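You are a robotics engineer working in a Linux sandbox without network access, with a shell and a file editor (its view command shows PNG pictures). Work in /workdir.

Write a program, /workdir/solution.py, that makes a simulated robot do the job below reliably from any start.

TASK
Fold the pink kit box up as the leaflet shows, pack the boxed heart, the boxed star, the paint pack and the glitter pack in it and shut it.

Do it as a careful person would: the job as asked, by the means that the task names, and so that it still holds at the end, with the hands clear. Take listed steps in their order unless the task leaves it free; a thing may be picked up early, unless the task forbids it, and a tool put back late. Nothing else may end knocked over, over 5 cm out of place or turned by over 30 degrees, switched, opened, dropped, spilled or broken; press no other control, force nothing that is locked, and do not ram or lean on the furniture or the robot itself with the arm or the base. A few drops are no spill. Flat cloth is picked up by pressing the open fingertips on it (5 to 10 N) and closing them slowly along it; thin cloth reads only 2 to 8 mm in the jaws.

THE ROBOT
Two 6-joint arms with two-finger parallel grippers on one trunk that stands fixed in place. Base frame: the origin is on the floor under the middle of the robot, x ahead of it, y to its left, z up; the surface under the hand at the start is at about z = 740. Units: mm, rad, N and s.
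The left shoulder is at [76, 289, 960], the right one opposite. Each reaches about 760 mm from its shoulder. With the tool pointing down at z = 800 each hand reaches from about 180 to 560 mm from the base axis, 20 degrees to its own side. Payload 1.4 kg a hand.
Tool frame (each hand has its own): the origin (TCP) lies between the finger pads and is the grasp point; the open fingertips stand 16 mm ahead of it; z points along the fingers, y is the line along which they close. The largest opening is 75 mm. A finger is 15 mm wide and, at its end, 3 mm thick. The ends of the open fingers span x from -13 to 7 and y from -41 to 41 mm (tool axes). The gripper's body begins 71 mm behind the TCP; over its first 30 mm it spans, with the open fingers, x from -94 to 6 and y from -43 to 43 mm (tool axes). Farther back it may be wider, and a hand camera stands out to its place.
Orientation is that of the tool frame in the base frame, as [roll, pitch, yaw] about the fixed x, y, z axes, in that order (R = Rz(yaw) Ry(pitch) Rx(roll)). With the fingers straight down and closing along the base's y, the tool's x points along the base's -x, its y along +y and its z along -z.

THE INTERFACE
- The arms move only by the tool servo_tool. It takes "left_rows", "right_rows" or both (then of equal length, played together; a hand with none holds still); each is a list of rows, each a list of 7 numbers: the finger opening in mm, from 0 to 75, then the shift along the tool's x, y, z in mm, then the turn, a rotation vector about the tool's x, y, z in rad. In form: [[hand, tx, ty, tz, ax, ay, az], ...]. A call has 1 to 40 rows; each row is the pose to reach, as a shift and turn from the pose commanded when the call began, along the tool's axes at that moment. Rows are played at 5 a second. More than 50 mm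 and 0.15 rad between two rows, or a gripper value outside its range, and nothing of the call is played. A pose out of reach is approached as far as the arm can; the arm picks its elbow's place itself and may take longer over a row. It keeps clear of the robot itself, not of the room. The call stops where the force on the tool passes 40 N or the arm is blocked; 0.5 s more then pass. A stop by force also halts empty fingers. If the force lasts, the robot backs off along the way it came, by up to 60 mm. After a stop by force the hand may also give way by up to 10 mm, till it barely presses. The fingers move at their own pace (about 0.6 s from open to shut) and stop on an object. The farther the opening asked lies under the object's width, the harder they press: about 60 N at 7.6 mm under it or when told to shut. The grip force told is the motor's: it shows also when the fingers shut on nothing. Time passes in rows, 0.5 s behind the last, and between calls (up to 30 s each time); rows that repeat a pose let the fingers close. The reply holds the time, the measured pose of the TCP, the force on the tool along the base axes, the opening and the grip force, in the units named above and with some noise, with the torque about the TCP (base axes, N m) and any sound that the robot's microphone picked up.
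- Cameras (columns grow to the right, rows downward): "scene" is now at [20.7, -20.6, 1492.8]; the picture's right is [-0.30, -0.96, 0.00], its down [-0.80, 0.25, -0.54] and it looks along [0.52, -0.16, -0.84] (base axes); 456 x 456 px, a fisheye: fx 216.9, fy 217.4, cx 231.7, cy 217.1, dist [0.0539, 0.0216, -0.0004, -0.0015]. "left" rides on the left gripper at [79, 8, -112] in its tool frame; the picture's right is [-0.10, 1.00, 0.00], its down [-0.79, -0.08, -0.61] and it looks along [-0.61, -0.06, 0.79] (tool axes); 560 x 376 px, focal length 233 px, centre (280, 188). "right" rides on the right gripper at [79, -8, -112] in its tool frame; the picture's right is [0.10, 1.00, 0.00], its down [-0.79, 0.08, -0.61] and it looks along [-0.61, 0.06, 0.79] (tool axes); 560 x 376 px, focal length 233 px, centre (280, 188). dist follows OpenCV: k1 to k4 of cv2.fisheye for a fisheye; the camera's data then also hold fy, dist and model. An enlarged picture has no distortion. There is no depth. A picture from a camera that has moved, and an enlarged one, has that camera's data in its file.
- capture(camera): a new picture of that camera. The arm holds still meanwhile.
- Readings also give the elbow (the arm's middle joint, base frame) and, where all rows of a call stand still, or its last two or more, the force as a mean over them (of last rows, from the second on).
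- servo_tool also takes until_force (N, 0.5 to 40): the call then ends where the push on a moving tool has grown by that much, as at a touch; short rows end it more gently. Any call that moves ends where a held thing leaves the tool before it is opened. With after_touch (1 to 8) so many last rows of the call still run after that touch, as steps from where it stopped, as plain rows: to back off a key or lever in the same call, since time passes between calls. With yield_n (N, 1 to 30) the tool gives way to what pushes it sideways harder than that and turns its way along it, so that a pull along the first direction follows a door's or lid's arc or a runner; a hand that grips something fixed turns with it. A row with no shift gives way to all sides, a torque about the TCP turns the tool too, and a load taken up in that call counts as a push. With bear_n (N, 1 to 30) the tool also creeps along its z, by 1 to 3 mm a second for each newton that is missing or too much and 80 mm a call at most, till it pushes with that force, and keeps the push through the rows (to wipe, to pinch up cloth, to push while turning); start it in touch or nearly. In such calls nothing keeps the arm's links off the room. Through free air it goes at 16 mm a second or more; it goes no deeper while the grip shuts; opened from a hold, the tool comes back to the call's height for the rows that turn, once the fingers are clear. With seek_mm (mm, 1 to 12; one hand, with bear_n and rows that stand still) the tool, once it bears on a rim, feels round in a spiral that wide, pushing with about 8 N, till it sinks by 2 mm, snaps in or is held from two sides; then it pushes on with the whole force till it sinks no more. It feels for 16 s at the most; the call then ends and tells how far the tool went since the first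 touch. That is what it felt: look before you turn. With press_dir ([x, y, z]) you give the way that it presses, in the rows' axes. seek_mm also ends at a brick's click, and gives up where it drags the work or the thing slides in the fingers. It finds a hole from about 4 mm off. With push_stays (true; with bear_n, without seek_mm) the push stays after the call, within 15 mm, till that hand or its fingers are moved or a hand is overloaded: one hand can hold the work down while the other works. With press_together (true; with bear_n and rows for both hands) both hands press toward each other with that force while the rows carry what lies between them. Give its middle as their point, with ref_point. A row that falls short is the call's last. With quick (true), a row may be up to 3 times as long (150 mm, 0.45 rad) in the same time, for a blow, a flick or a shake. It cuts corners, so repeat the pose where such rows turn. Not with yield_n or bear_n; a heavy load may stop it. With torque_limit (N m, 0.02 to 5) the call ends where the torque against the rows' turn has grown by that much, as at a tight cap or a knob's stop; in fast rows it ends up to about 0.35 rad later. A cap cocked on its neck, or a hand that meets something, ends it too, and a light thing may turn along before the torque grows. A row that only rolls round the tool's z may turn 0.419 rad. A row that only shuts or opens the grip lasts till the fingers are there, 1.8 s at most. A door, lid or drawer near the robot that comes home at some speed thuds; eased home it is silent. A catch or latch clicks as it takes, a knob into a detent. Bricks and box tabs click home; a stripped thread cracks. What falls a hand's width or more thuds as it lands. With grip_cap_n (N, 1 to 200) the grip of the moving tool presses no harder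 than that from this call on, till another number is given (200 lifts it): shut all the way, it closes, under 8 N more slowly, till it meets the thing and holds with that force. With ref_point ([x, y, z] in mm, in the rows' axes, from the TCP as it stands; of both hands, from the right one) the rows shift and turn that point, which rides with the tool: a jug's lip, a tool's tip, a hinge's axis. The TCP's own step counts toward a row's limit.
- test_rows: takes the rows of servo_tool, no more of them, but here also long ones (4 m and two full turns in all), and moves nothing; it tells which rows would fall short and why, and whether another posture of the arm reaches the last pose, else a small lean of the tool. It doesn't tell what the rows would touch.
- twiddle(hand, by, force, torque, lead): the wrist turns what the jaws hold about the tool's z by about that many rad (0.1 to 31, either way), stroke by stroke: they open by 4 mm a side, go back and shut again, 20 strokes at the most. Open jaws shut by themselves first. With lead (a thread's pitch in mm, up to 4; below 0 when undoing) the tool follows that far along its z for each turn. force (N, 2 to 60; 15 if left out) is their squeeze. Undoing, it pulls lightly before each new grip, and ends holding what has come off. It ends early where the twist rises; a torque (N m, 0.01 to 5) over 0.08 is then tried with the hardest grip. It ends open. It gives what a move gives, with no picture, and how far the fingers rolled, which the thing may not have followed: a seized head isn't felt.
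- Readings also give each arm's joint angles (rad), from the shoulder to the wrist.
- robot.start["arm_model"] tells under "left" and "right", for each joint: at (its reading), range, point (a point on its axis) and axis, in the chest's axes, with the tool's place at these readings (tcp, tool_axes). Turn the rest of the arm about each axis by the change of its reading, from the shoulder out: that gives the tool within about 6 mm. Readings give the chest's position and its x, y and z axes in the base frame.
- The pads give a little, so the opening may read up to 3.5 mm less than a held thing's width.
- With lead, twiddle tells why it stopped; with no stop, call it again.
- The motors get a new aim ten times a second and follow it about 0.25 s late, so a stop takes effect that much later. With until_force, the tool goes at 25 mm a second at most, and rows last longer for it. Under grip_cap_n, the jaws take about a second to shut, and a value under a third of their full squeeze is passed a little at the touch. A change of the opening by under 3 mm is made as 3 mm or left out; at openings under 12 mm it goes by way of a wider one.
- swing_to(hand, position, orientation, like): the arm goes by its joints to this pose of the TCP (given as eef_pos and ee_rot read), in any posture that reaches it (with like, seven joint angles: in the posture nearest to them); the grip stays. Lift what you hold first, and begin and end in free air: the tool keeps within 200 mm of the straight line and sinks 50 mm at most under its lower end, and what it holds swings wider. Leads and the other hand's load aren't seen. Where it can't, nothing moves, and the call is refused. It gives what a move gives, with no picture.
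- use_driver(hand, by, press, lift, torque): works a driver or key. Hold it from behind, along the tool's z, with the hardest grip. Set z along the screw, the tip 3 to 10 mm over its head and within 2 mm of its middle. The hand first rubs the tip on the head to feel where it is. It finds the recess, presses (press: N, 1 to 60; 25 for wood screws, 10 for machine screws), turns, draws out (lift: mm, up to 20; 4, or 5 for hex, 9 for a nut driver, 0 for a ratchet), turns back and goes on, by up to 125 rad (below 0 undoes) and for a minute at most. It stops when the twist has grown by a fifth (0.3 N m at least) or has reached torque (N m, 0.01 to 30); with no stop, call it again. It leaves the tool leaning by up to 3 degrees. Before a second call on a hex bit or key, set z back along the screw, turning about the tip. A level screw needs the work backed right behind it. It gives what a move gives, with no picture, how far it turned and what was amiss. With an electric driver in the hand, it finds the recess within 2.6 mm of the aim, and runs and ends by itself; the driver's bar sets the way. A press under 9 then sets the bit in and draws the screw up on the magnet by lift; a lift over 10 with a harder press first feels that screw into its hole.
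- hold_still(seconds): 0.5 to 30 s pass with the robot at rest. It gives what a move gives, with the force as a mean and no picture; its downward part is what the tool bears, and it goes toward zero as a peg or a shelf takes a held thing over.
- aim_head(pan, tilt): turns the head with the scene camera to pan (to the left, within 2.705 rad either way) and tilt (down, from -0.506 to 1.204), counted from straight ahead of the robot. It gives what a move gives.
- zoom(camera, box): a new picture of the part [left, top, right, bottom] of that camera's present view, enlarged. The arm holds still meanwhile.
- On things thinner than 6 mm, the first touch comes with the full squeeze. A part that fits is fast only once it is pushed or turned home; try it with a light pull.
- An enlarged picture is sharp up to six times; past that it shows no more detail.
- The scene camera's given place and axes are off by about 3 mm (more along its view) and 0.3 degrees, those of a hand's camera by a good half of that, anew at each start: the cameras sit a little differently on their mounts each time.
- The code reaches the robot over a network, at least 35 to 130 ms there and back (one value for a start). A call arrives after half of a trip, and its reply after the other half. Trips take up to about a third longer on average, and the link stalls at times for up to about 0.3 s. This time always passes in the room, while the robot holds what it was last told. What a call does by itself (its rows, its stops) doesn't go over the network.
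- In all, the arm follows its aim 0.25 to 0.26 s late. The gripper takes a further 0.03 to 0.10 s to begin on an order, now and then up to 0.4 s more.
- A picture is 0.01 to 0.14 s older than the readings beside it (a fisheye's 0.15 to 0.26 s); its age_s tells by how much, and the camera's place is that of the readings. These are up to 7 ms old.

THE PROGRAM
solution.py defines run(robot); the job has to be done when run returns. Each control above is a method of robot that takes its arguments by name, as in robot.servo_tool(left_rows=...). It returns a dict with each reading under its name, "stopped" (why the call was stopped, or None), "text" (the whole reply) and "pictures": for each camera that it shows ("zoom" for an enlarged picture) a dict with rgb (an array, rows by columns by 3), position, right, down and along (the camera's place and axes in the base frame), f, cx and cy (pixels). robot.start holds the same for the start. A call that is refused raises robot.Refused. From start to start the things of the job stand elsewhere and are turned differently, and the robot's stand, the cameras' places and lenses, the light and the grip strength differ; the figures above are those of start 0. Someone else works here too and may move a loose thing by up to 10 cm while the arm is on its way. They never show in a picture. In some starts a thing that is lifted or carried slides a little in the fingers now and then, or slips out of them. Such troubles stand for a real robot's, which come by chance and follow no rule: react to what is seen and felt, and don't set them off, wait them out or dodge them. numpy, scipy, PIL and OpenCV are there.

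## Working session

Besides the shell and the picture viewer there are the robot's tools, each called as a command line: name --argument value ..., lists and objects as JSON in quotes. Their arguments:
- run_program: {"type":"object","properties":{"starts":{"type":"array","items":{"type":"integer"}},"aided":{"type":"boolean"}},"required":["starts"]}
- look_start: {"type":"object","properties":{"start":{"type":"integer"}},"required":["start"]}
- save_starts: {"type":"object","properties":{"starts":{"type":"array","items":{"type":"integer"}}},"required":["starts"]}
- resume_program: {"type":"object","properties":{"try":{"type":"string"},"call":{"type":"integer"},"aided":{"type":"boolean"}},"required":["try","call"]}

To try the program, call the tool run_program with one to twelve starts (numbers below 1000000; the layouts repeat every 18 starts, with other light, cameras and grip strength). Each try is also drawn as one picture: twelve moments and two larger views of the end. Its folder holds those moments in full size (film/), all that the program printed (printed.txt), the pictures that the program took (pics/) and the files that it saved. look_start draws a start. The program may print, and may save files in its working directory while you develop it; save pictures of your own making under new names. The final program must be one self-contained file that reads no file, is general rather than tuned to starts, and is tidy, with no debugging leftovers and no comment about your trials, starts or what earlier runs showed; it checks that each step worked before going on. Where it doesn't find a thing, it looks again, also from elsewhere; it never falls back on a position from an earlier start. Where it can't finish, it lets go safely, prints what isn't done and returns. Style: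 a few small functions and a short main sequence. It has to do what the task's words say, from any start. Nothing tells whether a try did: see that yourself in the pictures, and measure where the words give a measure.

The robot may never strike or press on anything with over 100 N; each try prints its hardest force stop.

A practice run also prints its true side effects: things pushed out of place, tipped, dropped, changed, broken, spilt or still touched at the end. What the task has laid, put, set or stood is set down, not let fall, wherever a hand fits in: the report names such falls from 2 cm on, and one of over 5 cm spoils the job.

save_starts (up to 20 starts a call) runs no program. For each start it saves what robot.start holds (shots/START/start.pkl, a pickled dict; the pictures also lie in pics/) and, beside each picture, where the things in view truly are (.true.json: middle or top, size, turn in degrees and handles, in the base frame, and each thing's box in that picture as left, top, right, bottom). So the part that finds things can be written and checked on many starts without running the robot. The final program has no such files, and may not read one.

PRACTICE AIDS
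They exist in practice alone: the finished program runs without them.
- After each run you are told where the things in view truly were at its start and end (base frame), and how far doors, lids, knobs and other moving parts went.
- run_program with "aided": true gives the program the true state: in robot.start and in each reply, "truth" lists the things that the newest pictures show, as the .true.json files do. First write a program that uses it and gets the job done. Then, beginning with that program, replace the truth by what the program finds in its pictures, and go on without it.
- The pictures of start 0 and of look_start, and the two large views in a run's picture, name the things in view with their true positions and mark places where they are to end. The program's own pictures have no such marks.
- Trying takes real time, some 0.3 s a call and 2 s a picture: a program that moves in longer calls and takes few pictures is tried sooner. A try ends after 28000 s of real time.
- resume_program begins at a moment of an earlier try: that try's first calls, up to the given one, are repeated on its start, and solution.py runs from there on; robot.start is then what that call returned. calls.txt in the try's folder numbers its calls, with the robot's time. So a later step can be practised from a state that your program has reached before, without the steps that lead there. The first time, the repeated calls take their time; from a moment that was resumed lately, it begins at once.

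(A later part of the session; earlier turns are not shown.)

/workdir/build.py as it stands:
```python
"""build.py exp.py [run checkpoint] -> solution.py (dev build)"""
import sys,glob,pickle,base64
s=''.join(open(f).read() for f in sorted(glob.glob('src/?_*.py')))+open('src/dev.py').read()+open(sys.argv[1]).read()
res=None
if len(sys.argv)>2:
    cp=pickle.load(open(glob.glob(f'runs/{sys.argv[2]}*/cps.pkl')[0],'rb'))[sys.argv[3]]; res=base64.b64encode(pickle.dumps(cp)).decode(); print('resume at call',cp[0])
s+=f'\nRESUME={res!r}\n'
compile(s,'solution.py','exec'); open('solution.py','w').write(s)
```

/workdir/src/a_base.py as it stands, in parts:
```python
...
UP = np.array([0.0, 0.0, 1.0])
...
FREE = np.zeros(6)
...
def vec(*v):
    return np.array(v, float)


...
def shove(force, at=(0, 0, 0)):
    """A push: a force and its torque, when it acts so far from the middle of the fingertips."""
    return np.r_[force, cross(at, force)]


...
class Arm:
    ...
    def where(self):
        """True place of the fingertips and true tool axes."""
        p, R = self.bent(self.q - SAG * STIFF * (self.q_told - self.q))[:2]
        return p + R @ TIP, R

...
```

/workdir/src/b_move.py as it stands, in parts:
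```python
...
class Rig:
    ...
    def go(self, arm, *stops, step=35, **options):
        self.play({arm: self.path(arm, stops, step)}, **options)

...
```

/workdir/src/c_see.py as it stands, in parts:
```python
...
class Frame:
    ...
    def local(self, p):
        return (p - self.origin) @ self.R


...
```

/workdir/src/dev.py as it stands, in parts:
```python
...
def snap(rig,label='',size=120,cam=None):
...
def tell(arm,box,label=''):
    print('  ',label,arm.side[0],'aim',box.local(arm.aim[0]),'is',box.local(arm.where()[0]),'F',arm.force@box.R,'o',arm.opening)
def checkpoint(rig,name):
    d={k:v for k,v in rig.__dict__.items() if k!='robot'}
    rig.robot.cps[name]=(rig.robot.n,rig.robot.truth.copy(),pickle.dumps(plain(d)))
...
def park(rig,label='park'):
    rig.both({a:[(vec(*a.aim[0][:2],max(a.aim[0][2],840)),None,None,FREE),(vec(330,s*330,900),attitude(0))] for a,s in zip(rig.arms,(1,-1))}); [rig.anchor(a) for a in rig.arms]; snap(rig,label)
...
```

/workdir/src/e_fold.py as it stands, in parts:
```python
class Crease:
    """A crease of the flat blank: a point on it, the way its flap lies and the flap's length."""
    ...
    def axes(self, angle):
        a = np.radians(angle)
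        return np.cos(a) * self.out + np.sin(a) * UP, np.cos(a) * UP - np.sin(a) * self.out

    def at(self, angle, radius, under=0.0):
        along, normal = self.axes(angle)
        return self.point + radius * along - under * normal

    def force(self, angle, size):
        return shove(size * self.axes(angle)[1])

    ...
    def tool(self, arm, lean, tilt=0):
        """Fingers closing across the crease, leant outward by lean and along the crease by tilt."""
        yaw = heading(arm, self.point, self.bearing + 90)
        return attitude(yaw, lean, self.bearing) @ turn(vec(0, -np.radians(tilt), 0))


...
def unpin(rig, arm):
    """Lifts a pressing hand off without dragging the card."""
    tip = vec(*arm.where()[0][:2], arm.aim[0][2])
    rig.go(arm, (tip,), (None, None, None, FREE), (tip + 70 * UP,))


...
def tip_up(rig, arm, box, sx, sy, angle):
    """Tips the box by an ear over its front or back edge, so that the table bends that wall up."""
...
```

```bash
cd /workdir; ls runs | tail -5; ls runs/037_start8; cat runs/037_start8/printed.txt | head -60; cat sheet.py lg.py lib.py; ls v | head -50
```

```text
033_start8
034_start8
035_start8
036_start8
037_start8
calls.txt
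cps.pkl
film
film.png
log.pkl
pics
printed.txt
solution.py
2.0
    r aim [ -0.  145.9 106.3] is [ -1.  145.5 106.8] F [-1.9  2.   0. ] o 0.0
233 a54: box [362  -7 743] -178 t1 | LS~89 RS=90 LF~90 RF~90 LB~85 RB=86 FW=89 WT=80 IW=99 BW=45 LID=11 LW=96 RW=98 FL=104
    r aim [  0.   21.6 122.4] is [  0.8  22.1 122.4] F [ 1.4  2.9 -0.6] o 0.0
235 a120: box [362  -7 743] -178 t1 | LS~89 RS=90 LF~90 RF~90 LB~85 RB=90 FW=89 WT=80 IW=99 BW=91 LID=27 LW=96 RW=98 FL=104
    r aim [-0.  -5.5 99.7] is [ -1.2  -0.4 106.4] F [-0.5  5.8  5.9] o 0.0
237 a144: box [363  -7 741] -178 t0 | LS~89 RS=89 LF~90 RF~90 LB~85 RB=90 FW=89 WT=80 IW=99 BW=90 LID=46 LW=96 RW=98 FL=106
    r aim [ -0.  -19.4  73.6] is [ -2.4 -22.4  75. ] F [1.6 1.7 1.5] o 0.0
240 a164: box [365   2 741] -178 t0 | LS~89 RS=89 LF=90 RF~90 LB~90 RB~90 FW=89 WT=80 IW=99 BW=90 LID=70 LW=96 RW=98 FL=104
    r aim [  0.  -23.5  50.3] is [ -2.4 -23.7  51.7] F [1.3 0.7 2.5] o 0.0
242 a180: box [365   1 741] -178 t0 | LS~89 RS=89 LF=90 RF~90 LB~90 RB~90 FW=89 WT=80 IW=99 BW=90 LID=88 LW=95 RW=98 FL=103
    r aim [  0.  -23.5  50.3] is [ -3.5 -23.4  46.4] F [-0.1 -0.7  8.5] o 0.0
244 pressed: box [365  -1 741] -178 t0 | LS~89 RS=90 LF=90 RF~90 LB~90 RB~90 FW=89 WT=80 IW=99 BW=90 LID=94 LW=95 RW=98 FL=104
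    r aim [  0.  -23.5  50.3] is [ -4.3 -23.9  47.6] F [-0.8 -0.7 19.9] o 0.0
246 pressed: box [365  -1 741] -178 t0 | LS~89 RS=90 LF=90 RF~90 LB~90 RB~90 FW=89 WT=80 IW=99 BW=91 LID=94 LW=95 RW=98 FL=105
249 park: box [364  38 741] -178 t0 | LS~89 RS=90 LF=90 RF~90 LB~88 RB~88 FW=89 WT=80 IW=99 BW=52 LID=54 LW=95 RW=98 FL=104
cps {'half': 238, 'pressed': 246, 'shut': 249}
"""sheet.py run [first last] [cols] [px] -> v/s.png of the program's pictures"""
import sys,glob,os
from PIL import Image,ImageDraw
d=glob.glob(f'runs/{sys.argv[1]}*')[0]; a=[int(x) for x in sys.argv[2:]]+[None]*4
fs=[f for f in sorted(glob.glob(d+'/pics/*.png')) if (a[0] or 1)<=int(os.path.basename(f).split('_')[0])<=(a[1] or 9999)]
c=a[2] or 4; px=a[3] or 400
W=Image.new('RGB',(c*px,-(-len(fs)//c)*px))
for i,f in enumerate(fs):
    im=Image.open(f).convert('RGB'); im=im.resize((px,px*im.height//im.width),Image.LANCZOS); ImageDraw.Draw(im).text((3,3),os.path.basename(f)[:-4],fill='yellow'); W.paste(im,(i%c*px,i//c*px))
W.save('v/s.png'); print(len(fs))
import pickle,numpy as np,sys,glob
L=pickle.load(open(glob.glob(f'runs/{sys.argv[1]}*/log.pkl')[0],'rb'))
a,b=int(sys.argv[2]),int(sys.argv[3])
for n,k,r in L[1:]:
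    if n=='servo_tool' and a<=r['n']<=b:
        for s in('left','right'):
            if s+'_rows' in k: print(r['n'],s[0],r['time_s'],len(k[s+'_rows']),round(k[s+'_rows'][-1][0],1),r[s+'_opening'],r[s+'_grip_force'],r[s+'_force'],r[s+'_ft_torque'],np.degrees(r[s+'_ee_rot']).round(1))
import glob,pickle
for f in sorted(glob.glob('/workdir/src/?_*.py')): exec(compile(open(f).read(),f,'exec'))
np.set_printoptions(precision=1, suppress=True, linewidth=170)
def start(s): return pickle.load(open(f'/workdir/shots/{s}/start.pkl','rb'))
def log(r): return pickle.load(open(glob.glob(f'/workdir/runs/{r}*/log.pkl')[0],'rb'))
a.png
all0.png
all1.png
b.png
blank.npy
s.png
```

```bash
cd /workdir; ls shots/8 shots/8/* | head -20; python3 - <<'E'
import json,glob
f=glob.glob('shots/8/**/*scene*.true.json',recursive=True)
d=json.load(open(f[0]))
for t in (d if isinstance(d,list) else d.get('things',d)): print(t)
E
```

```text
shots/8/start.pkl

shots/8:
pics
start.pkl

shots/8/pics:
000_left.json
000_left.png
000_left.true.json
000_right.json
000_right.png
000_right.true.json
000_scene.json
000_scene.png
000_scene.true.json
{'name': 'pink kit box', 'centre': [373.0, 9.0, 741.0], 'size': [173.0, 123.0, 3.0], 'yaw': -87.0, 'tilt': 0, 'foot_top_z': [740.0, 743.0], 'box': [162, 200, 216, 246]}
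{'name': 'boxed heart', 'centre': [361.0, 209.0, 748.0], 'size': [56.0, 46.0, 17.0], 'yaw': 75.0, 'tilt': 0, 'foot_top_z': [740.0, 757.0], 'box': [132, 234, 148, 249]}
{'name': 'pink kit box inside', 'top': [375.0, 9.0, 743.0], 'size': [146.0, 86.0], 'yaw': -87.0}
{'name': 'boxed star', 'centre': [572.0, 210.0, 748.0], 'size': [56.0, 46.0, 17.0], 'yaw': -112.0, 'tilt': 0, 'foot_top_z': [740.0, 757.0], 'box': [123, 191, 138, 204]}
{'name': 'paint pack', 'centre': [297.0, -260.0, 748.0], 'size': [75.0, 26.0, 17.0], 'yaw': 64.0, 'tilt': 0, 'foot_top_z': [740.0, 757.0], 'box': [251, 209, 271, 218]}
{'name': 'glitter pack', 'centre': [399.0, -236.0, 748.0], 'size': [40.0, 26.0, 17.0], 'yaw': -81.0, 'tilt': 0, 'foot_top_z': [740.0, 757.0], 'box': [239, 189, 251, 200]}
{'name': 'pink kit box right front ear', 'centre': [292.0, -105.0, 741.0], 'handles': [[270.0, -102.0, 741.0]], 'moves': 'turns', 'axis': [-0.05, 1.0, 0.0], 'pivot': [321.0, -104.0, 741.0], 'now': -0.0, 'shut_open': [90.0, 0.0], 'box': [216, 222, 230, 239]}
{'name': 'pink kit box right side', 'centre': [379.0, -100.0, 741.0], 'moves': 'turns', 'axis': [-1.0, -0.05, 0.0], 'pivot': [378.0, -78.0, 741.0], 'now': 0.0, 'shut_open': [90.0, 0.0], 'box': [204, 197, 227, 226]}
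{'name': 'pink kit box front wall', 'centre': [289.0, 4.0, 741.0], 'moves': 'turns', 'axis': [-0.05, 1.0, 0.0], 'pivot': [312.0, 5.0, 741.0], 'now': -0.0, 'shut_open': [90.0, 0.0], 'box': [172, 227, 221, 257]}
{'name': 'pink kit box wall top', 'centre': [263.0, 3.0, 741.0], 'moves': 'turns', 'axis': [-0.05, 1.0, 0.0], 'pivot': [267.0, 3.0, 741.0], 'now': -0.0, 'shut_open': [90.0, 0.0], 'box': [177, 237, 221, 258]}
{'name': 'pink kit box inner wall', 'centre': [238.0, 2.0, 741.0], 'handles': [[224.0, 1.0, 741.0]], 'moves': 'turns', 'axis': [-0.05, 1.0, 0.0], 'pivot': [260.0, 3.0, 741.0], 'now': 0.0, 'shut_open': [90.0, 0.0], 'box': [177, 239, 225, 268]}
{'name': 'pink kit box right back ear', 'centre': [463.0, -96.0, 741.0], 'handles': [[481.0, -91.0, 741.0]], 'moves': 'turns', 'axis': [0.05, -1.0, 0.0], 'pivot': [437.0, -98.0, 741.0], 'now': 0.0, 'shut_open': [90.0, 0.0], 'box': [200, 188, 214, 200]}
{'name': 'pink kit box back wall', 'centre': [458.0, 13.0, 741.0], 'moves': 'turns', 'axis': [0.05, -1.0, 0.0], 'pivot': [435.0, 12.0, 741.0], 'now': -0.0, 'shut_open': [90.0, 0.0], 'box': [159, 192, 203, 217]}
{'name': 'pink kit box right lid wing', 'centre': [544.0, -81.0, 741.0], 'handles': [[555.0, -93.0, 741.0]], 'moves': 'turns', 'axis': [-1.0, -0.05, 0.0], 'pivot': [541.0, -65.0, 741.0], 'now': 0.0, 'shut_open': [90.0, 0.0], 'box': [190, 172, 203, 191]}
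{'name': 'pink kit box left front ear', 'centre': [281.0, 113.0, 741.0], 'handles': [[259.0, 103.0, 741.0]], 'moves': 'turns', 'axis': [-0.05, 1.0, 0.0], 'pivot': [310.0, 115.0, 741.0], 'now': -0.0, 'shut_open': [90.0, 0.0], 'box': [161, 244, 177, 263]}
{'name': 'pink kit box left side', 'centre': [368.0, 118.0, 741.0], 'moves': 'turns', 'axis': [1.0, 0.05, 0.0], 'pivot': [369.0, 95.0, 741.0], 'now': 0.0, 'shut_open': [90.0, 0.0], 'box': [152, 218, 172, 249]}
```

```bash
cd /workdir; ls runs | head -5; ls runs/001*/pics | head -20; ls pics | head; python3 sheet.py 037 1 9999 4 380
```

```text
002_start9
003_start8
004_start12
004_start8
005_start8
9ls: cannot access 'runs/001*/pics': No such file or directory
```

View /workdir/v/s.png

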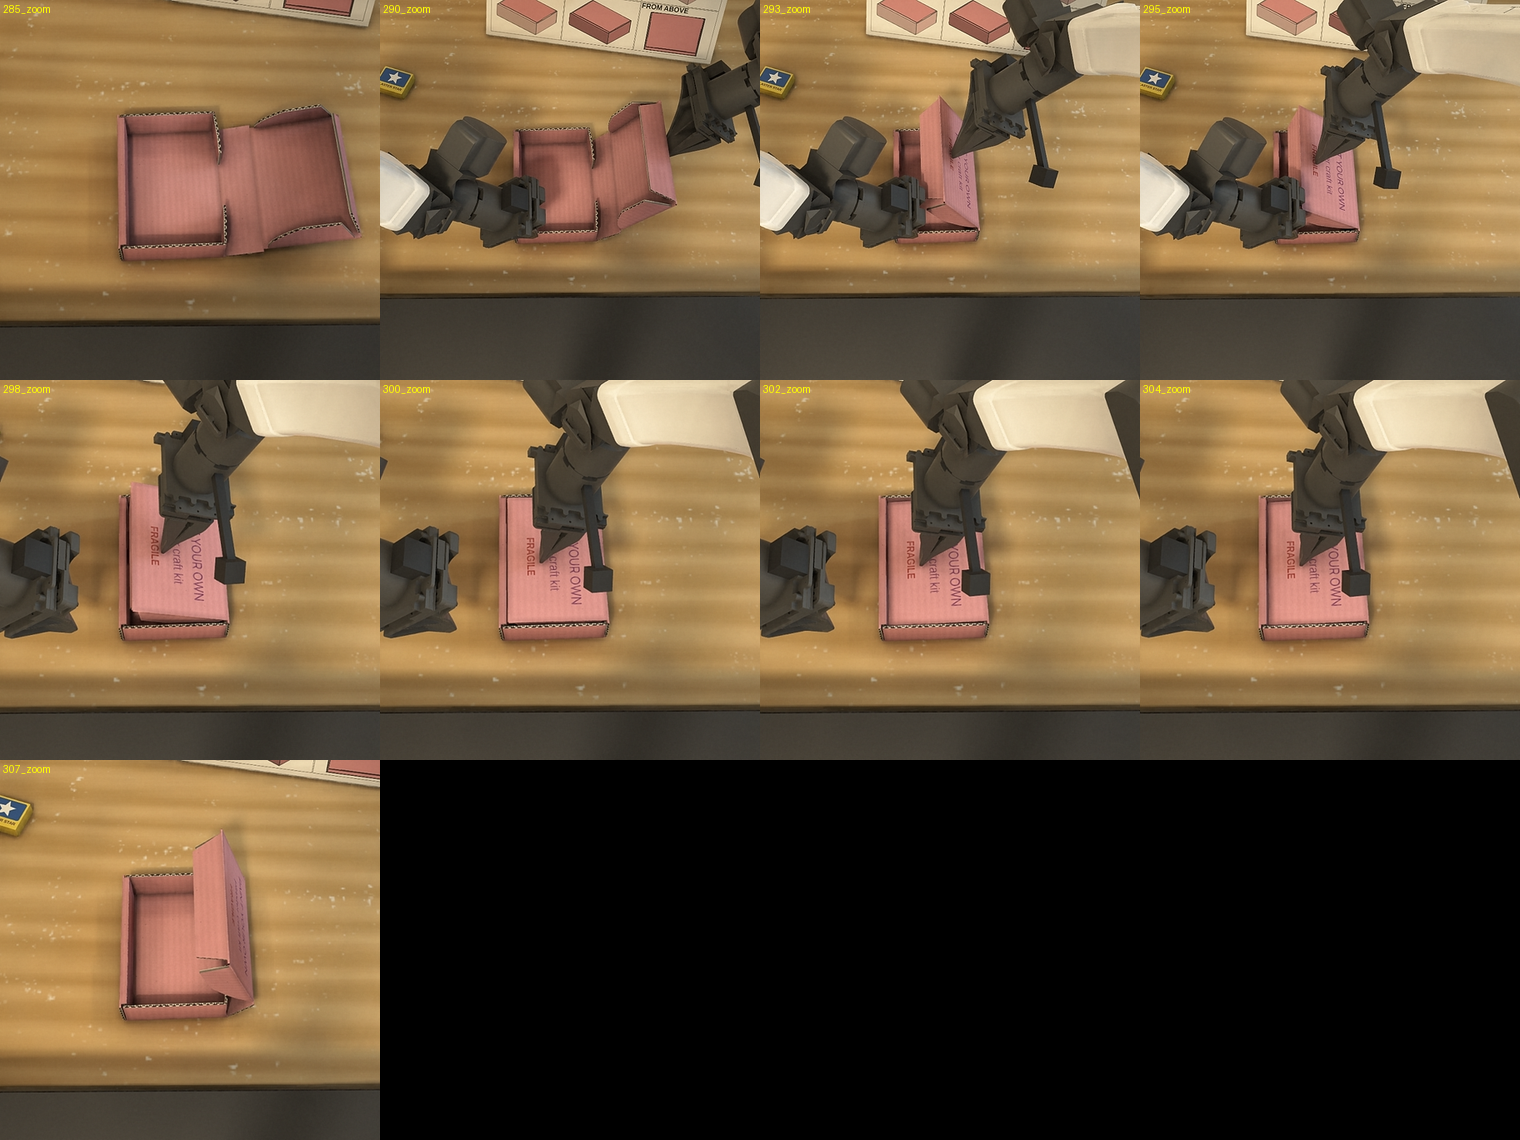

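```bash
cd /workdir; ls runs/002*/pics runs/003*/pics | head -40; python3 sheet.py 002 1 9999 4 380
```

```text
runs/002_start9/pics:
000_left.json
000_left.png
000_right.json
000_right.png
000_scene.json
000_scene.png
001_zoom.json
001_zoom.png
002_zoom.json
002_zoom.png
003_zoom.json
003_zoom.png
004_zoom.json
004_zoom.png
005_zoom.json
005_zoom.png
006_zoom.json
006_zoom.png
007_zoom.json
007_zoom.png
008_zoom.json
008_zoom.png
009_zoom.json
009_zoom.png
010_zoom.json
010_zoom.png

runs/003_start8/pics:
000_left.json
000_left.png
000_right.json
000_right.png
000_scene.json
000_scene.png
004_scene.json
004_scene.png
005_zoom.json
005_zoom.png
006_zoom.json
10
```

View /workdir/v/s.png

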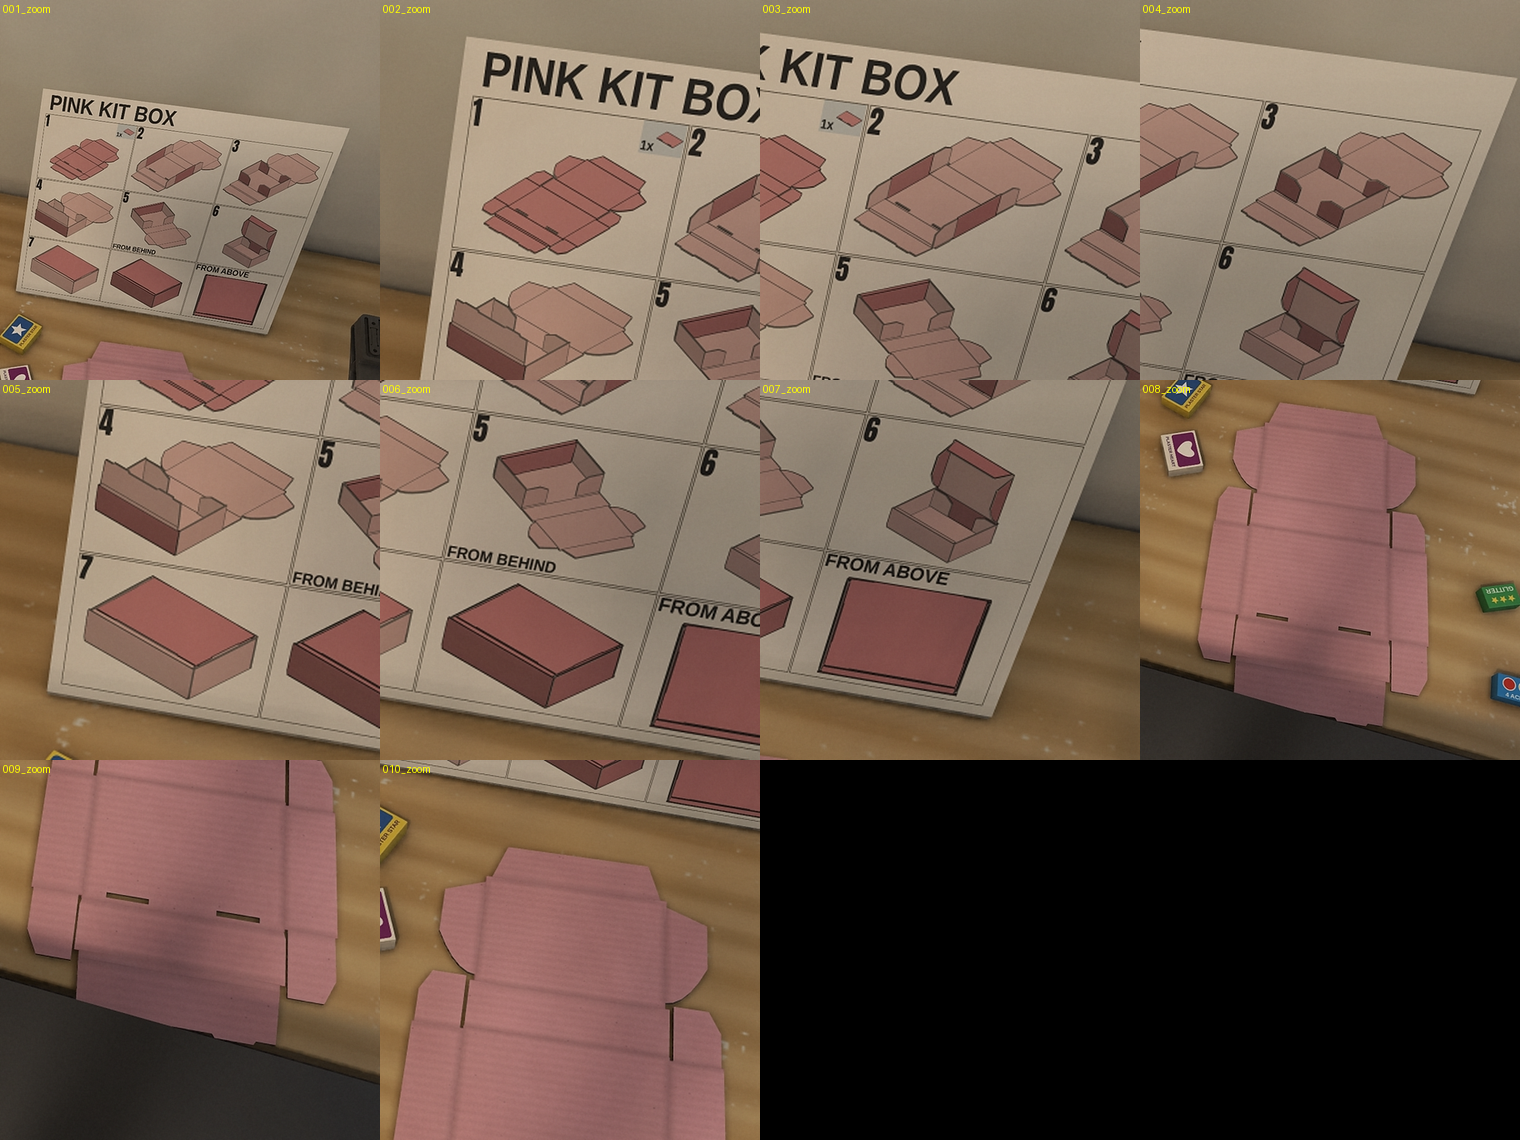

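```bash
cd /workdir
cat > e3.py <<'E'
def experiment(rig):
    L,R=rig.arms; box=rig.box
    rig.go(R,(None,None,None,shove(-4*UP)))
    rig.go(R,(box.at(0,-42,49),),step=4)
    rig.go(R,(None,None,None,shove(-30*UP)),(None,),(None,))
    tell(R,box); snap(rig,'front')
    for k in range(8): rig.robot.hold_still(seconds=30)
    snap(rig,'held')
    tip=R.aim[0]
    rig.go(R,(None,None,None,FREE),*[(box.at(0,-30,z),) for z in (55,70,90,120,150,190)],step=6)
    snap(rig,'free',150)
E
python3 build.py e3.py 037 pressed
```

```text
resume at call 246
```

resume_program --try "037_start8" --call 246 --aided true

```text
start 8: the program ran to its end; ended at 989 s after 15 calls; force stops 0; side effects: glitter pack was let fall 2 cm into its place; picture: runs/038_start8/film.png
truly, at the start (base frame, mm): pink kit box middle [373.0, 9.0, 741.0], turned -87.0 degrees; boxed heart middle [361.0, 209.0, 748.0], turned 75.0 degrees; pink kit box inside top [375.0, 9.0, 743.0], turned -87.0 degrees; boxed star middle [572.0, 210.0, 748.0], turned -112.0 degrees; paint pack middle [297.0, -260.0, 748.0], turned 64.0 degrees; glitter pack middle [399.0, -236.0, 748.0], turned -81.0 degrees; pink kit box right front ear middle [292.0, -105.0, 741.0], turned to -0.0 degrees (shut 90.0, open 0.0); pink kit box right side middle [379.0, -100.0, 741.0], turned to 0.0 degrees (shut 90.0, open 0.0); pink kit box front wall middle [289.0, 4.0, 741.0], turned to -0.0 degrees (shut 90.0, open 0.0); pink kit box wall top middle [263.0, 3.0, 741.0], turned to -0.0 degrees (shut 90.0, open 0.0); pink kit box inner wall middle [238.0, 2.0, 741.0], turned to 0.0 degrees (shut 90.0, open 0.0); pink kit box right back ear middle [463.0, -96.0, 741.0], turned to 0.0 degrees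 (shut 90.0, open 0.0); pink kit box back wall middle [458.0, 13.0, 741.0], turned to -0.0 degrees (shut 90.0, open 0.0); pink kit box right lid wing middle [544.0, -81.0, 741.0], turned to 0.0 degrees (shut 90.0, open 0.0); pink kit box left front ear middle [281.0, 113.0, 741.0], turned to -0.0 degrees (shut 90.0, open 0.0); pink kit box left side middle [368.0, 118.0, 741.0], turned to 0.0 degrees (shut 90.0, open 0.0)
truly, at the end (base frame, mm): pink kit box middle [366.0, 51.0, 741.0], turned -178.0 degrees; boxed heart middle [344.0, 317.0, 748.0], turned 180.0 degrees; pink kit box inside top [366.0, 49.0, 743.0], turned -178.0 degrees; boxed star middle [574.0, 276.0, 748.0], turned -110.0 degrees; pink kit box lid flap middle [367.0, 17.0, 873.0], turned to 103.4 degrees (shut 90.0, open 0.0); pink kit box right front ear middle [306.0, 107.0, 764.0], turned to 89.6 degrees (shut 90.0, open 0.0); pink kit box right side middle [279.0, 48.0, 764.0], turned to 90.0 degrees (shut 90.0, open 0.0); pink kit box lid middle [368.0, -18.0, 830.0], turned to 58.5 degrees (shut 90.0, open 0.0); pink kit box wall top middle [363.0, 110.0, 787.0], turned to 80.3 degrees (shut 90.0, open 0.0); pink kit box right lid wing middle [288.0, -5.0, 827.0], turned to 98.4 degrees (shut 90.0, open 0.0); pink kit box inner wall middle [364.0, 106.0, 765.0], turned to 98.7 degrees (shut 90.0, open 0.0); pink kit box front wall middle [363.0, 113.0, 764.0], turned to 89.4 degrees (shut 90.0, open 0.0); pink kit box right back ear middle [307.0, -11.0, 764.0], turned to 87.0 degrees (shut 90.0, open 0.0); pink kit box back wall middle [368.0, -24.0, 759.0], turned to 52.3 degrees (shut 90.0, open 0.0); pink kit box left back ear middle [429.0, -6.0, 764.0], turned to 87.0 degrees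 (shut 90.0, open 0.0); pink kit box left side middle [452.0, 54.0, 764.0], turned to 90.0 degrees (shut 90.0, open 0.0)
truly, parts that move: pink kit box right front ear turns from 90 (shut) to 0 (open) degrees: -0 at the start, -0 to 89.6 on the way, 89.6 at the end; pink kit box right side turns from 90 (shut) to 0 (open) degrees: 0 at the start, 0 to 90.4 on the way, 90 at the end; pink kit box front wall turns from 90 (shut) to 0 (open) degrees: -0 at the start, -0 to 89.4 on the way, 89.4 at the end; pink kit box wall top turns from 90 (shut) to 0 (open) degrees: -0 at the start, -0 to 80.3 on the way, 80.3 at the end; pink kit box inner wall turns from 90 (shut) to 0 (open) degrees: 0 at the start, 0 to 99.1 on the way, 98.7 at the end; pink kit box right back ear turns from 90 (shut) to 0 (open) degrees: 0 at the start, 0 to 90.5 on the way, 87 at the end; pink kit box back wall turns from 90 (shut) to 0 (open) degrees: -0 at the start, -0 to 90.6 on the way, 52.3 at the end; pink kit box right lid wing turns from 90 (shut) to 0 (open) degrees: 0 at the start, 0 to 120.1 on the way, 98.4 at the end
    r aim [ -0. -42.  49.] is [  2.7 -31.4  48.2] F [-0.3  2.2 23. ] o 0.0
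250 front: box [365  11 741] -178 t0 | LS~89 RS=90 LF~90 RF~90 LB~90 RB=90 FW=89 WT=80 IW=99 BW=91 LID=94 LW=95 RW=98 FL=106
259 held: box [365  13 741] -178 t0 | LS=90 RS=90 LF~90 RF~90 LB~90 RB~90 FW=89 WT=80 IW=99 BW=90 LID=96 LW=120 RW=120 FL=121
261 free: box [366  51 741] -178 t0 | LS~90 RS=90 LF~90 RF~90 LB~90 RB=87 FW=89 WT=80 IW=99 BW=52 LID=58 LW=96 RW=98 FL=103
cps {}
```

```bash
cd /workdir; cat > src/g_shut.py <<'E'


def lower_lid(rig, box):
    """The left hand holds a side wall down while the right one pushes the lid up and over, till the wings are in."""
    holder, arm = rig.arms
    back, lid = Crease(box, -50, 61.5, 90, 159.5), Crease(box, -50, 61.5, 90, 113.5)
    lid.point = back.at(90, 46)

    def raising(a):
        depth = np.interp(a, [15, 62], [14, 28])
        along, normal = back.axes(max(a, 62))
        tip = back.at(a, back.length) - depth * along - 3 * normal
        return tip, back.tool(arm, -45), 0, back.force(max(a, 40), 1.5)

    def lowering(a):
        return lid.at(a, np.interp(a, [90, 140], [85, 75]), 3), None, 0, lid.force(a, 2.8)

    spot = box.at(-86.5, -38, 46)
    rig.go(holder, (spot + 60 * UP, Crease(box, 0, -61.5, -90, 45).tool(holder, -45), 0, FREE))
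    rig.go(holder, (spot + 6 * UP,), (spot,), (None, None, None, shove(-22 * UP)), step=12)
    tell(holder, box)
    rig.go(arm, (back.at(0, 185, -70), back.tool(arm, -45), 0, FREE))
    rig.go(arm, (back.at(0, 175, -6),), (back.at(0, 146, -6),), *map(raising, range(18, 60, 6)), step=12)
    tell(arm, box); snap(rig, 'a54', 150)
    rig.go(arm, *map(raising, range(60, 91, 6)), *map(lowering, range(96, 121, 6)), step=12)
    tell(arm, box); snap(rig, 'a120', 150)
    rig.go(arm, *map(lowering, range(126, 151, 6)), step=12)
    tell(arm, box); snap(rig, 'a150', 150)
    tip = vec(*holder.where()[0][:2], holder.aim[0][2])
    rig.go(holder, (tip,), (None, None, None, FREE), (box.at(-86.5, -110, 90),))
    tell(arm, box); snap(rig, 'free', 150)


def tuck_flap(rig, box):
    """The left fingertips steer the lid by its flap, while the right ones back the box."""
    arm, stop = rig.arms
    lid = Crease(box, 0, 61.5, 90, 113.5)
    lid.point = lid.at(90, 46)
    R = Crease(box, 0, -61.5, -90, 45).tool(arm, -50)

    def steering(a, bend):
        along, normal = lid.axes(a + bend)
        across = np.clip((bend - 50) / 4, 0, 10)
        down = (200 - across * (19 + 113.5 * np.cos(np.radians(bend)))) / (113.5 * np.sin(np.radians(bend)))
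        return lid.at(a, 113.5) + 19 * along - 3 * normal, R, 0, shove(across * normal + down * along)

    tip = steering(150, 53)[0]
    rig.go(arm, (tip + box.R @ vec(0, -40, 30), R, 0, FREE), (tip + 12 * UP,))
    rig.go(arm, steering(150, 53), steering(153, 60), step=5)
    tell(arm, box); snap(rig, 'taken')
    foot = box.at(0, 67, 0)
    rig.go(stop, (stop.aim[0] + box.R @ vec(0, 20, 25), None, 0, FREE), (box.at(0, 85, 70), lid.tool(stop, -15)), (foot + box.R @ vec(0, 6, 10),))
    rig.go(stop, (foot + 4 * UP,), (foot,), (None, None, None, shove(-25 * UP)), step=5)
    tell(stop, box); snap(rig, 'backed')
    checkpoint(rig, 'backed')
    rig.go(arm, *[steering(153 + k / 5, 60 + 5 * k) for k in range(11)], step=5)
    tell(arm, box); tell(stop, box); snap(rig, 'bent', cam='left')
    checkpoint(rig, 'bent')
    rig.go(arm, *[steering(a, 108) for a in range(156, 168)], step=5)
    tell(arm, box); snap(rig, 'in', cam='left')
    checkpoint(rig, 'in')
    rig.go(arm, (box.at(0, -58, 56), None, 0, FREE), (box.at(0, -75, 90),), step=6)
    snap(rig, 'let go')
    rig.go(arm, (box.at(0, -35, 90), Crease(box, 0, -61.5, -90, 45).tool(arm, -25)), (box.at(0, -38, 47), None, 0, shove(-4 * UP)), (None,), (None,), step=6)
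    tell(arm, box); snap(rig, 'pressed')
    unpin(rig, arm); unpin(rig, stop)
E
cat > e3.py <<'E'
def experiment(rig):
    L,R=rig.arms
    park(rig); tip_up(rig,R,rig.box,1,1,40); park(rig); checkpoint(rig,'btip')
    lower_lid(rig,rig.box); checkpoint(rig,'low')
    tuck_flap(rig,rig.box); park(rig); checkpoint(rig,'shut')
    rig.robot.hold_still(seconds=30); snap(rig,'later')
E
python3 build.py e3.py 036 p2flap
```

```text
resume at call 211
```

resume_program --try "036_start8" --call 211 --aided true

```text
start 8: the program ran to its end; ended at 728 s after 42 calls; force stops 0; side effects: glitter pack was let fall 2 cm into its place; picture: runs/039_start8/film.png
truly, at the start (base frame, mm): pink kit box middle [373.0, 9.0, 741.0], turned -87.0 degrees; boxed heart middle [361.0, 209.0, 748.0], turned 75.0 degrees; pink kit box inside top [375.0, 9.0, 743.0], turned -87.0 degrees; boxed star middle [572.0, 210.0, 748.0], turned -112.0 degrees; paint pack middle [297.0, -260.0, 748.0], turned 64.0 degrees; glitter pack middle [399.0, -236.0, 748.0], turned -81.0 degrees; pink kit box right front ear middle [292.0, -105.0, 741.0], turned to -0.0 degrees (shut 90.0, open 0.0); pink kit box right side middle [379.0, -100.0, 741.0], turned to 0.0 degrees (shut 90.0, open 0.0); pink kit box front wall middle [289.0, 4.0, 741.0], turned to -0.0 degrees (shut 90.0, open 0.0); pink kit box wall top middle [263.0, 3.0, 741.0], turned to -0.0 degrees (shut 90.0, open 0.0); pink kit box inner wall middle [238.0, 2.0, 741.0], turned to 0.0 degrees (shut 90.0, open 0.0); pink kit box right back ear middle [463.0, -96.0, 741.0], turned to 0.0 degrees (shut 90.0, open 0.0); pink kit box back wall middle [458.0, 13.0, 741.0], turned to -0.0 degrees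 (shut 90.0, open 0.0); pink kit box right lid wing middle [544.0, -81.0, 741.0], turned to 0.0 degrees (shut 90.0, open 0.0); pink kit box left front ear middle [281.0, 113.0, 741.0], turned to -0.0 degrees (shut 90.0, open 0.0); pink kit box left side middle [368.0, 118.0, 741.0], turned to 0.0 degrees (shut 90.0, open 0.0)
truly, at the end (base frame, mm): pink kit box middle [350.0, 26.0, 741.0], turned -176.0 degrees; boxed heart middle [344.0, 317.0, 748.0], turned 180.0 degrees; pink kit box inside top [350.0, 24.0, 743.0], turned -176.0 degrees; boxed star middle [574.0, 276.0, 748.0], turned -110.0 degrees; paint pack middle [341.0, -395.0, 748.0], turned 0.0 degrees; glitter pack middle [440.0, -395.0, 748.0], turned -180.0 degrees; pink kit box lid flap middle [357.0, -65.0, 901.0], turned to 53.9 degrees (shut 90.0, open 0.0); pink kit box lid middle [358.0, -71.0, 832.0], turned to 33.1 degrees (shut 90.0, open 0.0); pink kit box wall top middle [346.0, 84.0, 787.0], turned to 79.8 degrees (shut 90.0, open 0.0); pink kit box right lid wing middle [277.0, -61.0, 837.0], turned to 98.3 degrees (shut 90.0, open 0.0); pink kit box front wall middle [346.0, 87.0, 764.0], turned to 89.4 degrees (shut 90.0, open 0.0); pink kit box inner wall middle [346.0, 80.0, 766.0], turned to 99.1 degrees (shut 90.0, open 0.0); pink kit box left lid wing middle [437.0, -49.0, 837.0], turned to 95.5 degrees (shut 90.0, open 0.0); pink kit box back wall middle [356.0, -50.0, 759.0], turned to 50.0 degrees (shut 90.0, open 0.0); pink kit box right back ear middle [294.0, -39.0, 764.0], turned to 86.3 degrees (shut 90.0, open 0.0); pink kit box left back ear middle [416.0, -29.0, 764.0], turned to 86.0 degrees (shut 90.0, open 0.0)
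truly, parts that move: pink kit box right front ear turns from 90 (shut) to 0 (open) degrees: -0 at the start, -0 to -0 on the way, -0 at the end; pink kit box right side turns from 90 (shut) to 0 (open) degrees: 0 at the start, 0 to 89.4 on the way, 89.4 at the end; pink kit box front wall turns from 90 (shut) to 0 (open) degrees: -0 at the start, -0 to 89.5 on the way, 89.4 at the end; pink kit box wall top turns from 90 (shut) to 0 (open) degrees: -0 at the start, -0 to 79.8 on the way, 79.8 at the end; pink kit box inner wall turns from 90 (shut) to 0 (open) degrees: 0 at the start, 0 to 99.2 on the way, 99.1 at the end; pink kit box right back ear turns from 90 (shut) to 0 (open) degrees: 0 at the start, 0 to 90.1 on the way, 86.3 at the end; pink kit box back wall turns from 90 (shut) to 0 (open) degrees: -0 at the start, -0.1 to 90.6 on the way, 50 at the end; pink kit box right lid wing turns from 90 (shut) to 0 (open) degrees: 0 at the start, 0 to 98.4 on the way, 98.3 at the end
ox [356  -9 741] -179 t0 | LS~89 RS~89 LF~90 RF~90 LB=85 RB=86 FW=89 WT=80 IW=99 BW=14 LW=96 RW=98 FL=53
    l aim [-86.5 -38.   46. ] is [-91.3 -36.7  49.2] F [-1.7 -0.5 20.9] o 0.0
    r aim [-50.  145.9 106.3] is [-51.  144.9 107.9] F [-1.1  1.8  0.2] o 0.0
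225 a54: box [356  -9 743] -179 t1 | LS=89 RS~89 LF=90 RF~90 LB=85 RB~86 FW=89 WT=80 IW=99 BW=47 LID=11 LW=96 RW~98 FL=53
    r aim [-50.   24.6 117.2] is [-51.   22.9 120.4] F [1.1 2.1 1.4] o 0.0
227 a120: box [356  -9 742] -179 t0 | LS=89 RS~89 LF=90 RF~90 LB=90 RB~86 FW=89 WT=80 IW=99 BW=91 LID=28 LW=96 RW~98 FL=53
    r aim [-50.   -2.   87.4] is [-50.5  -4.8  91.6] F [0.8 0.6 1.3] o 0.0
229 a150: box [356  -9 742] -179 t0 | LS=89 RS~89 LF=90 RF~90 LB=90 RB~86 FW=89 WT=80 IW=99 BW=90 LID=57 LW=96 RW~98 FL=53
    r aim [-50.   -2.   87.4] is [-50.3  -4.4  91.3] F [-0.2  1.4  2.6] o 0.0
231 free: box [356  -9 741] -179 t0 | LS=89 RS~89 LF=90 RF~90 LB=90 RB~86 FW=89 WT=80 IW=99 BW=90 LID=57 LW=96 RW~98 FL=53
    l aim [  0.  -57.2  91. ] is [  1.7 -59.5  88.6] F [-2.   0.1  1.1] o 0.0
234 taken: box [356 -10 741] -179 t0 | LS=89 RS~89 LF=90 RF~90 LB=90 RB~86 FW=89 WT=80 IW=99 BW=90 LID=59 LW=96 RW~98 FL=65
    r aim [ 0. 67.  0.] is [ 0.9 67.8  3.1] F [ 0.   0.6 29.5] o 0.0
237 backed: box [356 -10 741] -179 t0 | LS~89 RS=89 LF=90 RF~90 LB=90 RB=90 FW=89 WT=80 IW=99 BW=90 LID=59 LW~96 RW~98 FL=65
    l aim [  0.  -46.   76.6] is [  3.2 -29.3  79.6] F [ 0.1 -0.2  0.4] o 0.0
    r aim [ 0. 67.  0.] is [ 1.3 67.2  3.1] F [-0.5  0.7 28. ] o 0.0
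240 bent: box [351  22 741] -175 t0 | LS=89 RS~89 LF=90 RF~90 LB=87 RB=87 FW=89 WT=80 IW=99 BW=58 LID=35 LW~96 RW~98 FL=54
    l aim [ -0.  -50.4  53.6] is [  1.8 -27.5  66.4] F [ 1.2 -0.2  0.2] o 0.0
243 in: box [351  22 741] -175 t0 | LS=89 RS=89 LF=90 RF~90 LB=87 RB=87 FW=89 WT=80 IW=99 BW=58 LID=35 LW~96 RW~98 FL~54
245 let go: box [351  22 741] -175 t0 | LS=89 RS~89 LF=90 RF~90 LB=87 RB=87 FW=89 WT=80 IW=99 BW=58 LID=35 LW~96 RW=98 FL~54
    l aim [  0. -38.  47.] is [  4.5 -45.3  35.9] F [-0.5  0.7  0.6] o 0.0
247 pressed: box [351  22 741] -175 t0 | LS=89 RS=89 LF=90 RF~90 LB=87 RB=87 FW=89 WT=80 IW=99 BW=58 LID=35 LW~96 RW~98 FL~54
251 park: box [350  26 741] -176 t0 | LS~89 RS~89 LF=90 RF~90 LB~86 RB=86 FW=89 WT=80 IW=99 BW=50 LID=33 LW=96 RW=98 FL=54
253 later: box [350  26 741] -176 t0 | LS~89 RS~89 LF=90 RF~90 LB~86 RB=86 FW=89 WT=80 IW=99 BW=50 LID=33 LW=96 RW=98 FL=54
cps {'btip': 220, 'low': 231, 'backed': 237, 'bent': 240, 'in': 243, 'shut': 251}
```

```bash
cd /workdir; python3 sheet.py 039 1 9999 5 330; python3 lg.py 039 232 241
```

```text
18
232 l 668.7 5 0.0 0.0 43.9 [0.5, 1.0, 0.7] [-0.03, 0.01, -0.01] [-126.8    0.  -178. ]
233 l 670.4 5 0.0 0.0 43.9 [2.0, -0.1, 1.1] [0.01, 0.01, 0.04] [-128.    -0.9 -177.9]
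235 r 672.9 8 0.0 0.0 43.9 [-1.7, -0.7, 1.4] [0.01, 0.06, 0.02] [ 164.6    2.4 -173.1]
236 r 675.7 10 0.0 0.0 43.5 [0.0, -0.6, 29.5] [0.11, -0.09, 0.03] [ 165.7    1.4 -173. ]
238 l 678.9 11 0.0 0.0 43.9 [-0.1, 0.2, 0.4] [-0.02, -0.01, 0.0] [-125.2    1.   179.9]
241 l 682.3 12 0.0 0.0 43.6 [-1.2, 0.2, 0.2] [0.07, 0.02, 0.02] [-123.     1.5  179. ]
```

View /workdir/v/s.png

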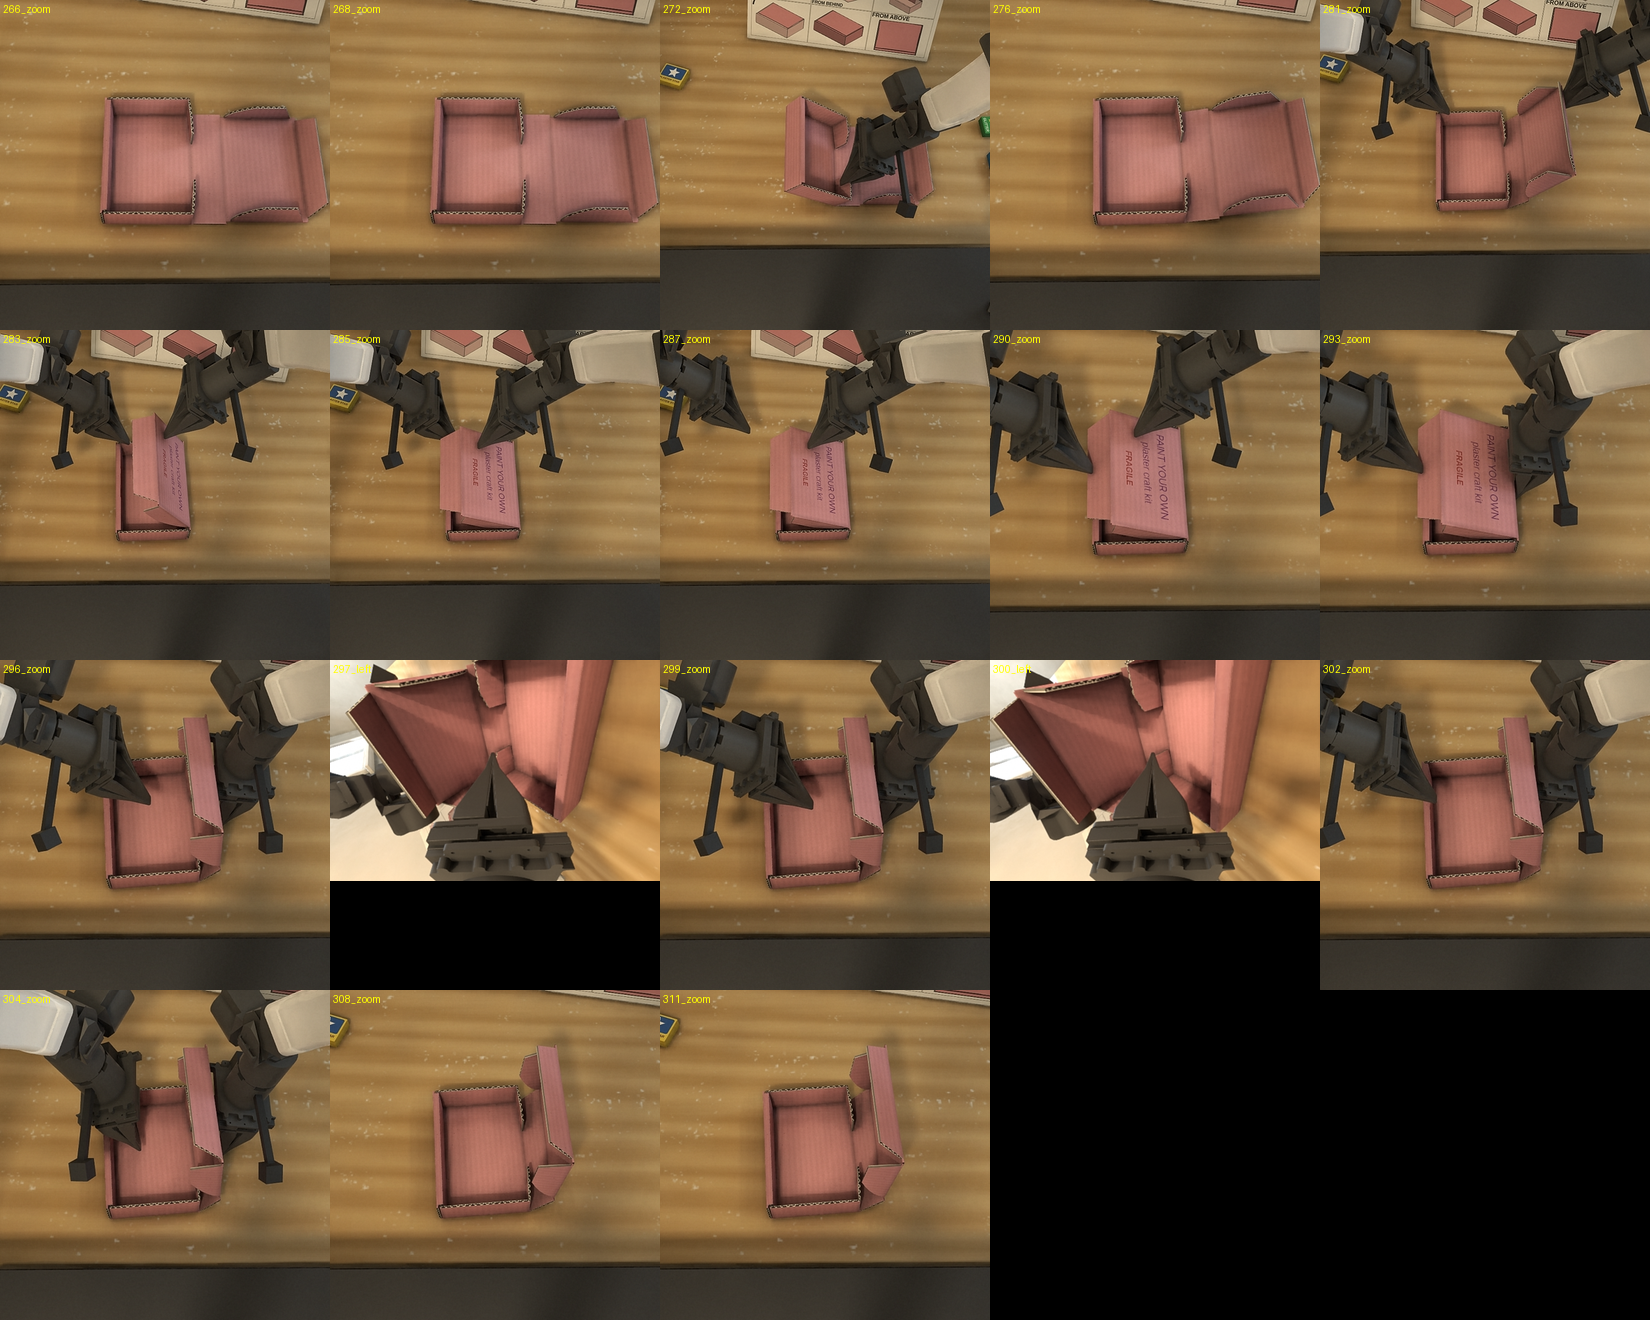

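```bash
cd /workdir; cat > e3.py <<'E'
def look(rig,arm,box,label):
    rig.robot.capture(camera=arm.side); T=rig.robot.truth
    print(label,'is',box.local(arm.where()[0])[1:],'aim',box.local(arm.aim[0])[1:],'F',(arm.force@box.R)[1:],'ff',(arm.push[:3]@box.R)[1:],[round(T[k]['now']) for k in('back wall','lid','lid flap')],box.local(vec(*T['pink kit box']['centre']))[:2])
def experiment(rig):
    L,R=rig.arms; box=rig.box; arm=L
    lid = Crease(box, 0, 61.5, 90, 113.5)
    lid.point = lid.at(90, 46)
    Rm = Crease(box, 0, -61.5, -90, 45).tool(arm, -50)
    r=27
    def steering(a, bend):
        along, normal = lid.axes(a + bend)
        across = np.clip((bend - 53) * 4.5, 0, 180)/r
        down = (200 - across * (r + 113.5 * np.cos(np.radians(bend)))) / (113.5 * np.sin(np.radians(bend)))
        return lid.at(a, 113.5) + r * along - 3 * normal, Rm, 0, shove(across * normal + down * along)
    for a,b in ((150,70),(152,78),(154,85),(156,91),(158,96),(160,100),(162,103),(164,103),(166,103)):
        rig.go(arm,steering(a,b),step=3); look(rig,arm,box,(a,b))
E
python3 build.py e3.py 039 backed
```

```text
resume at call 237
```

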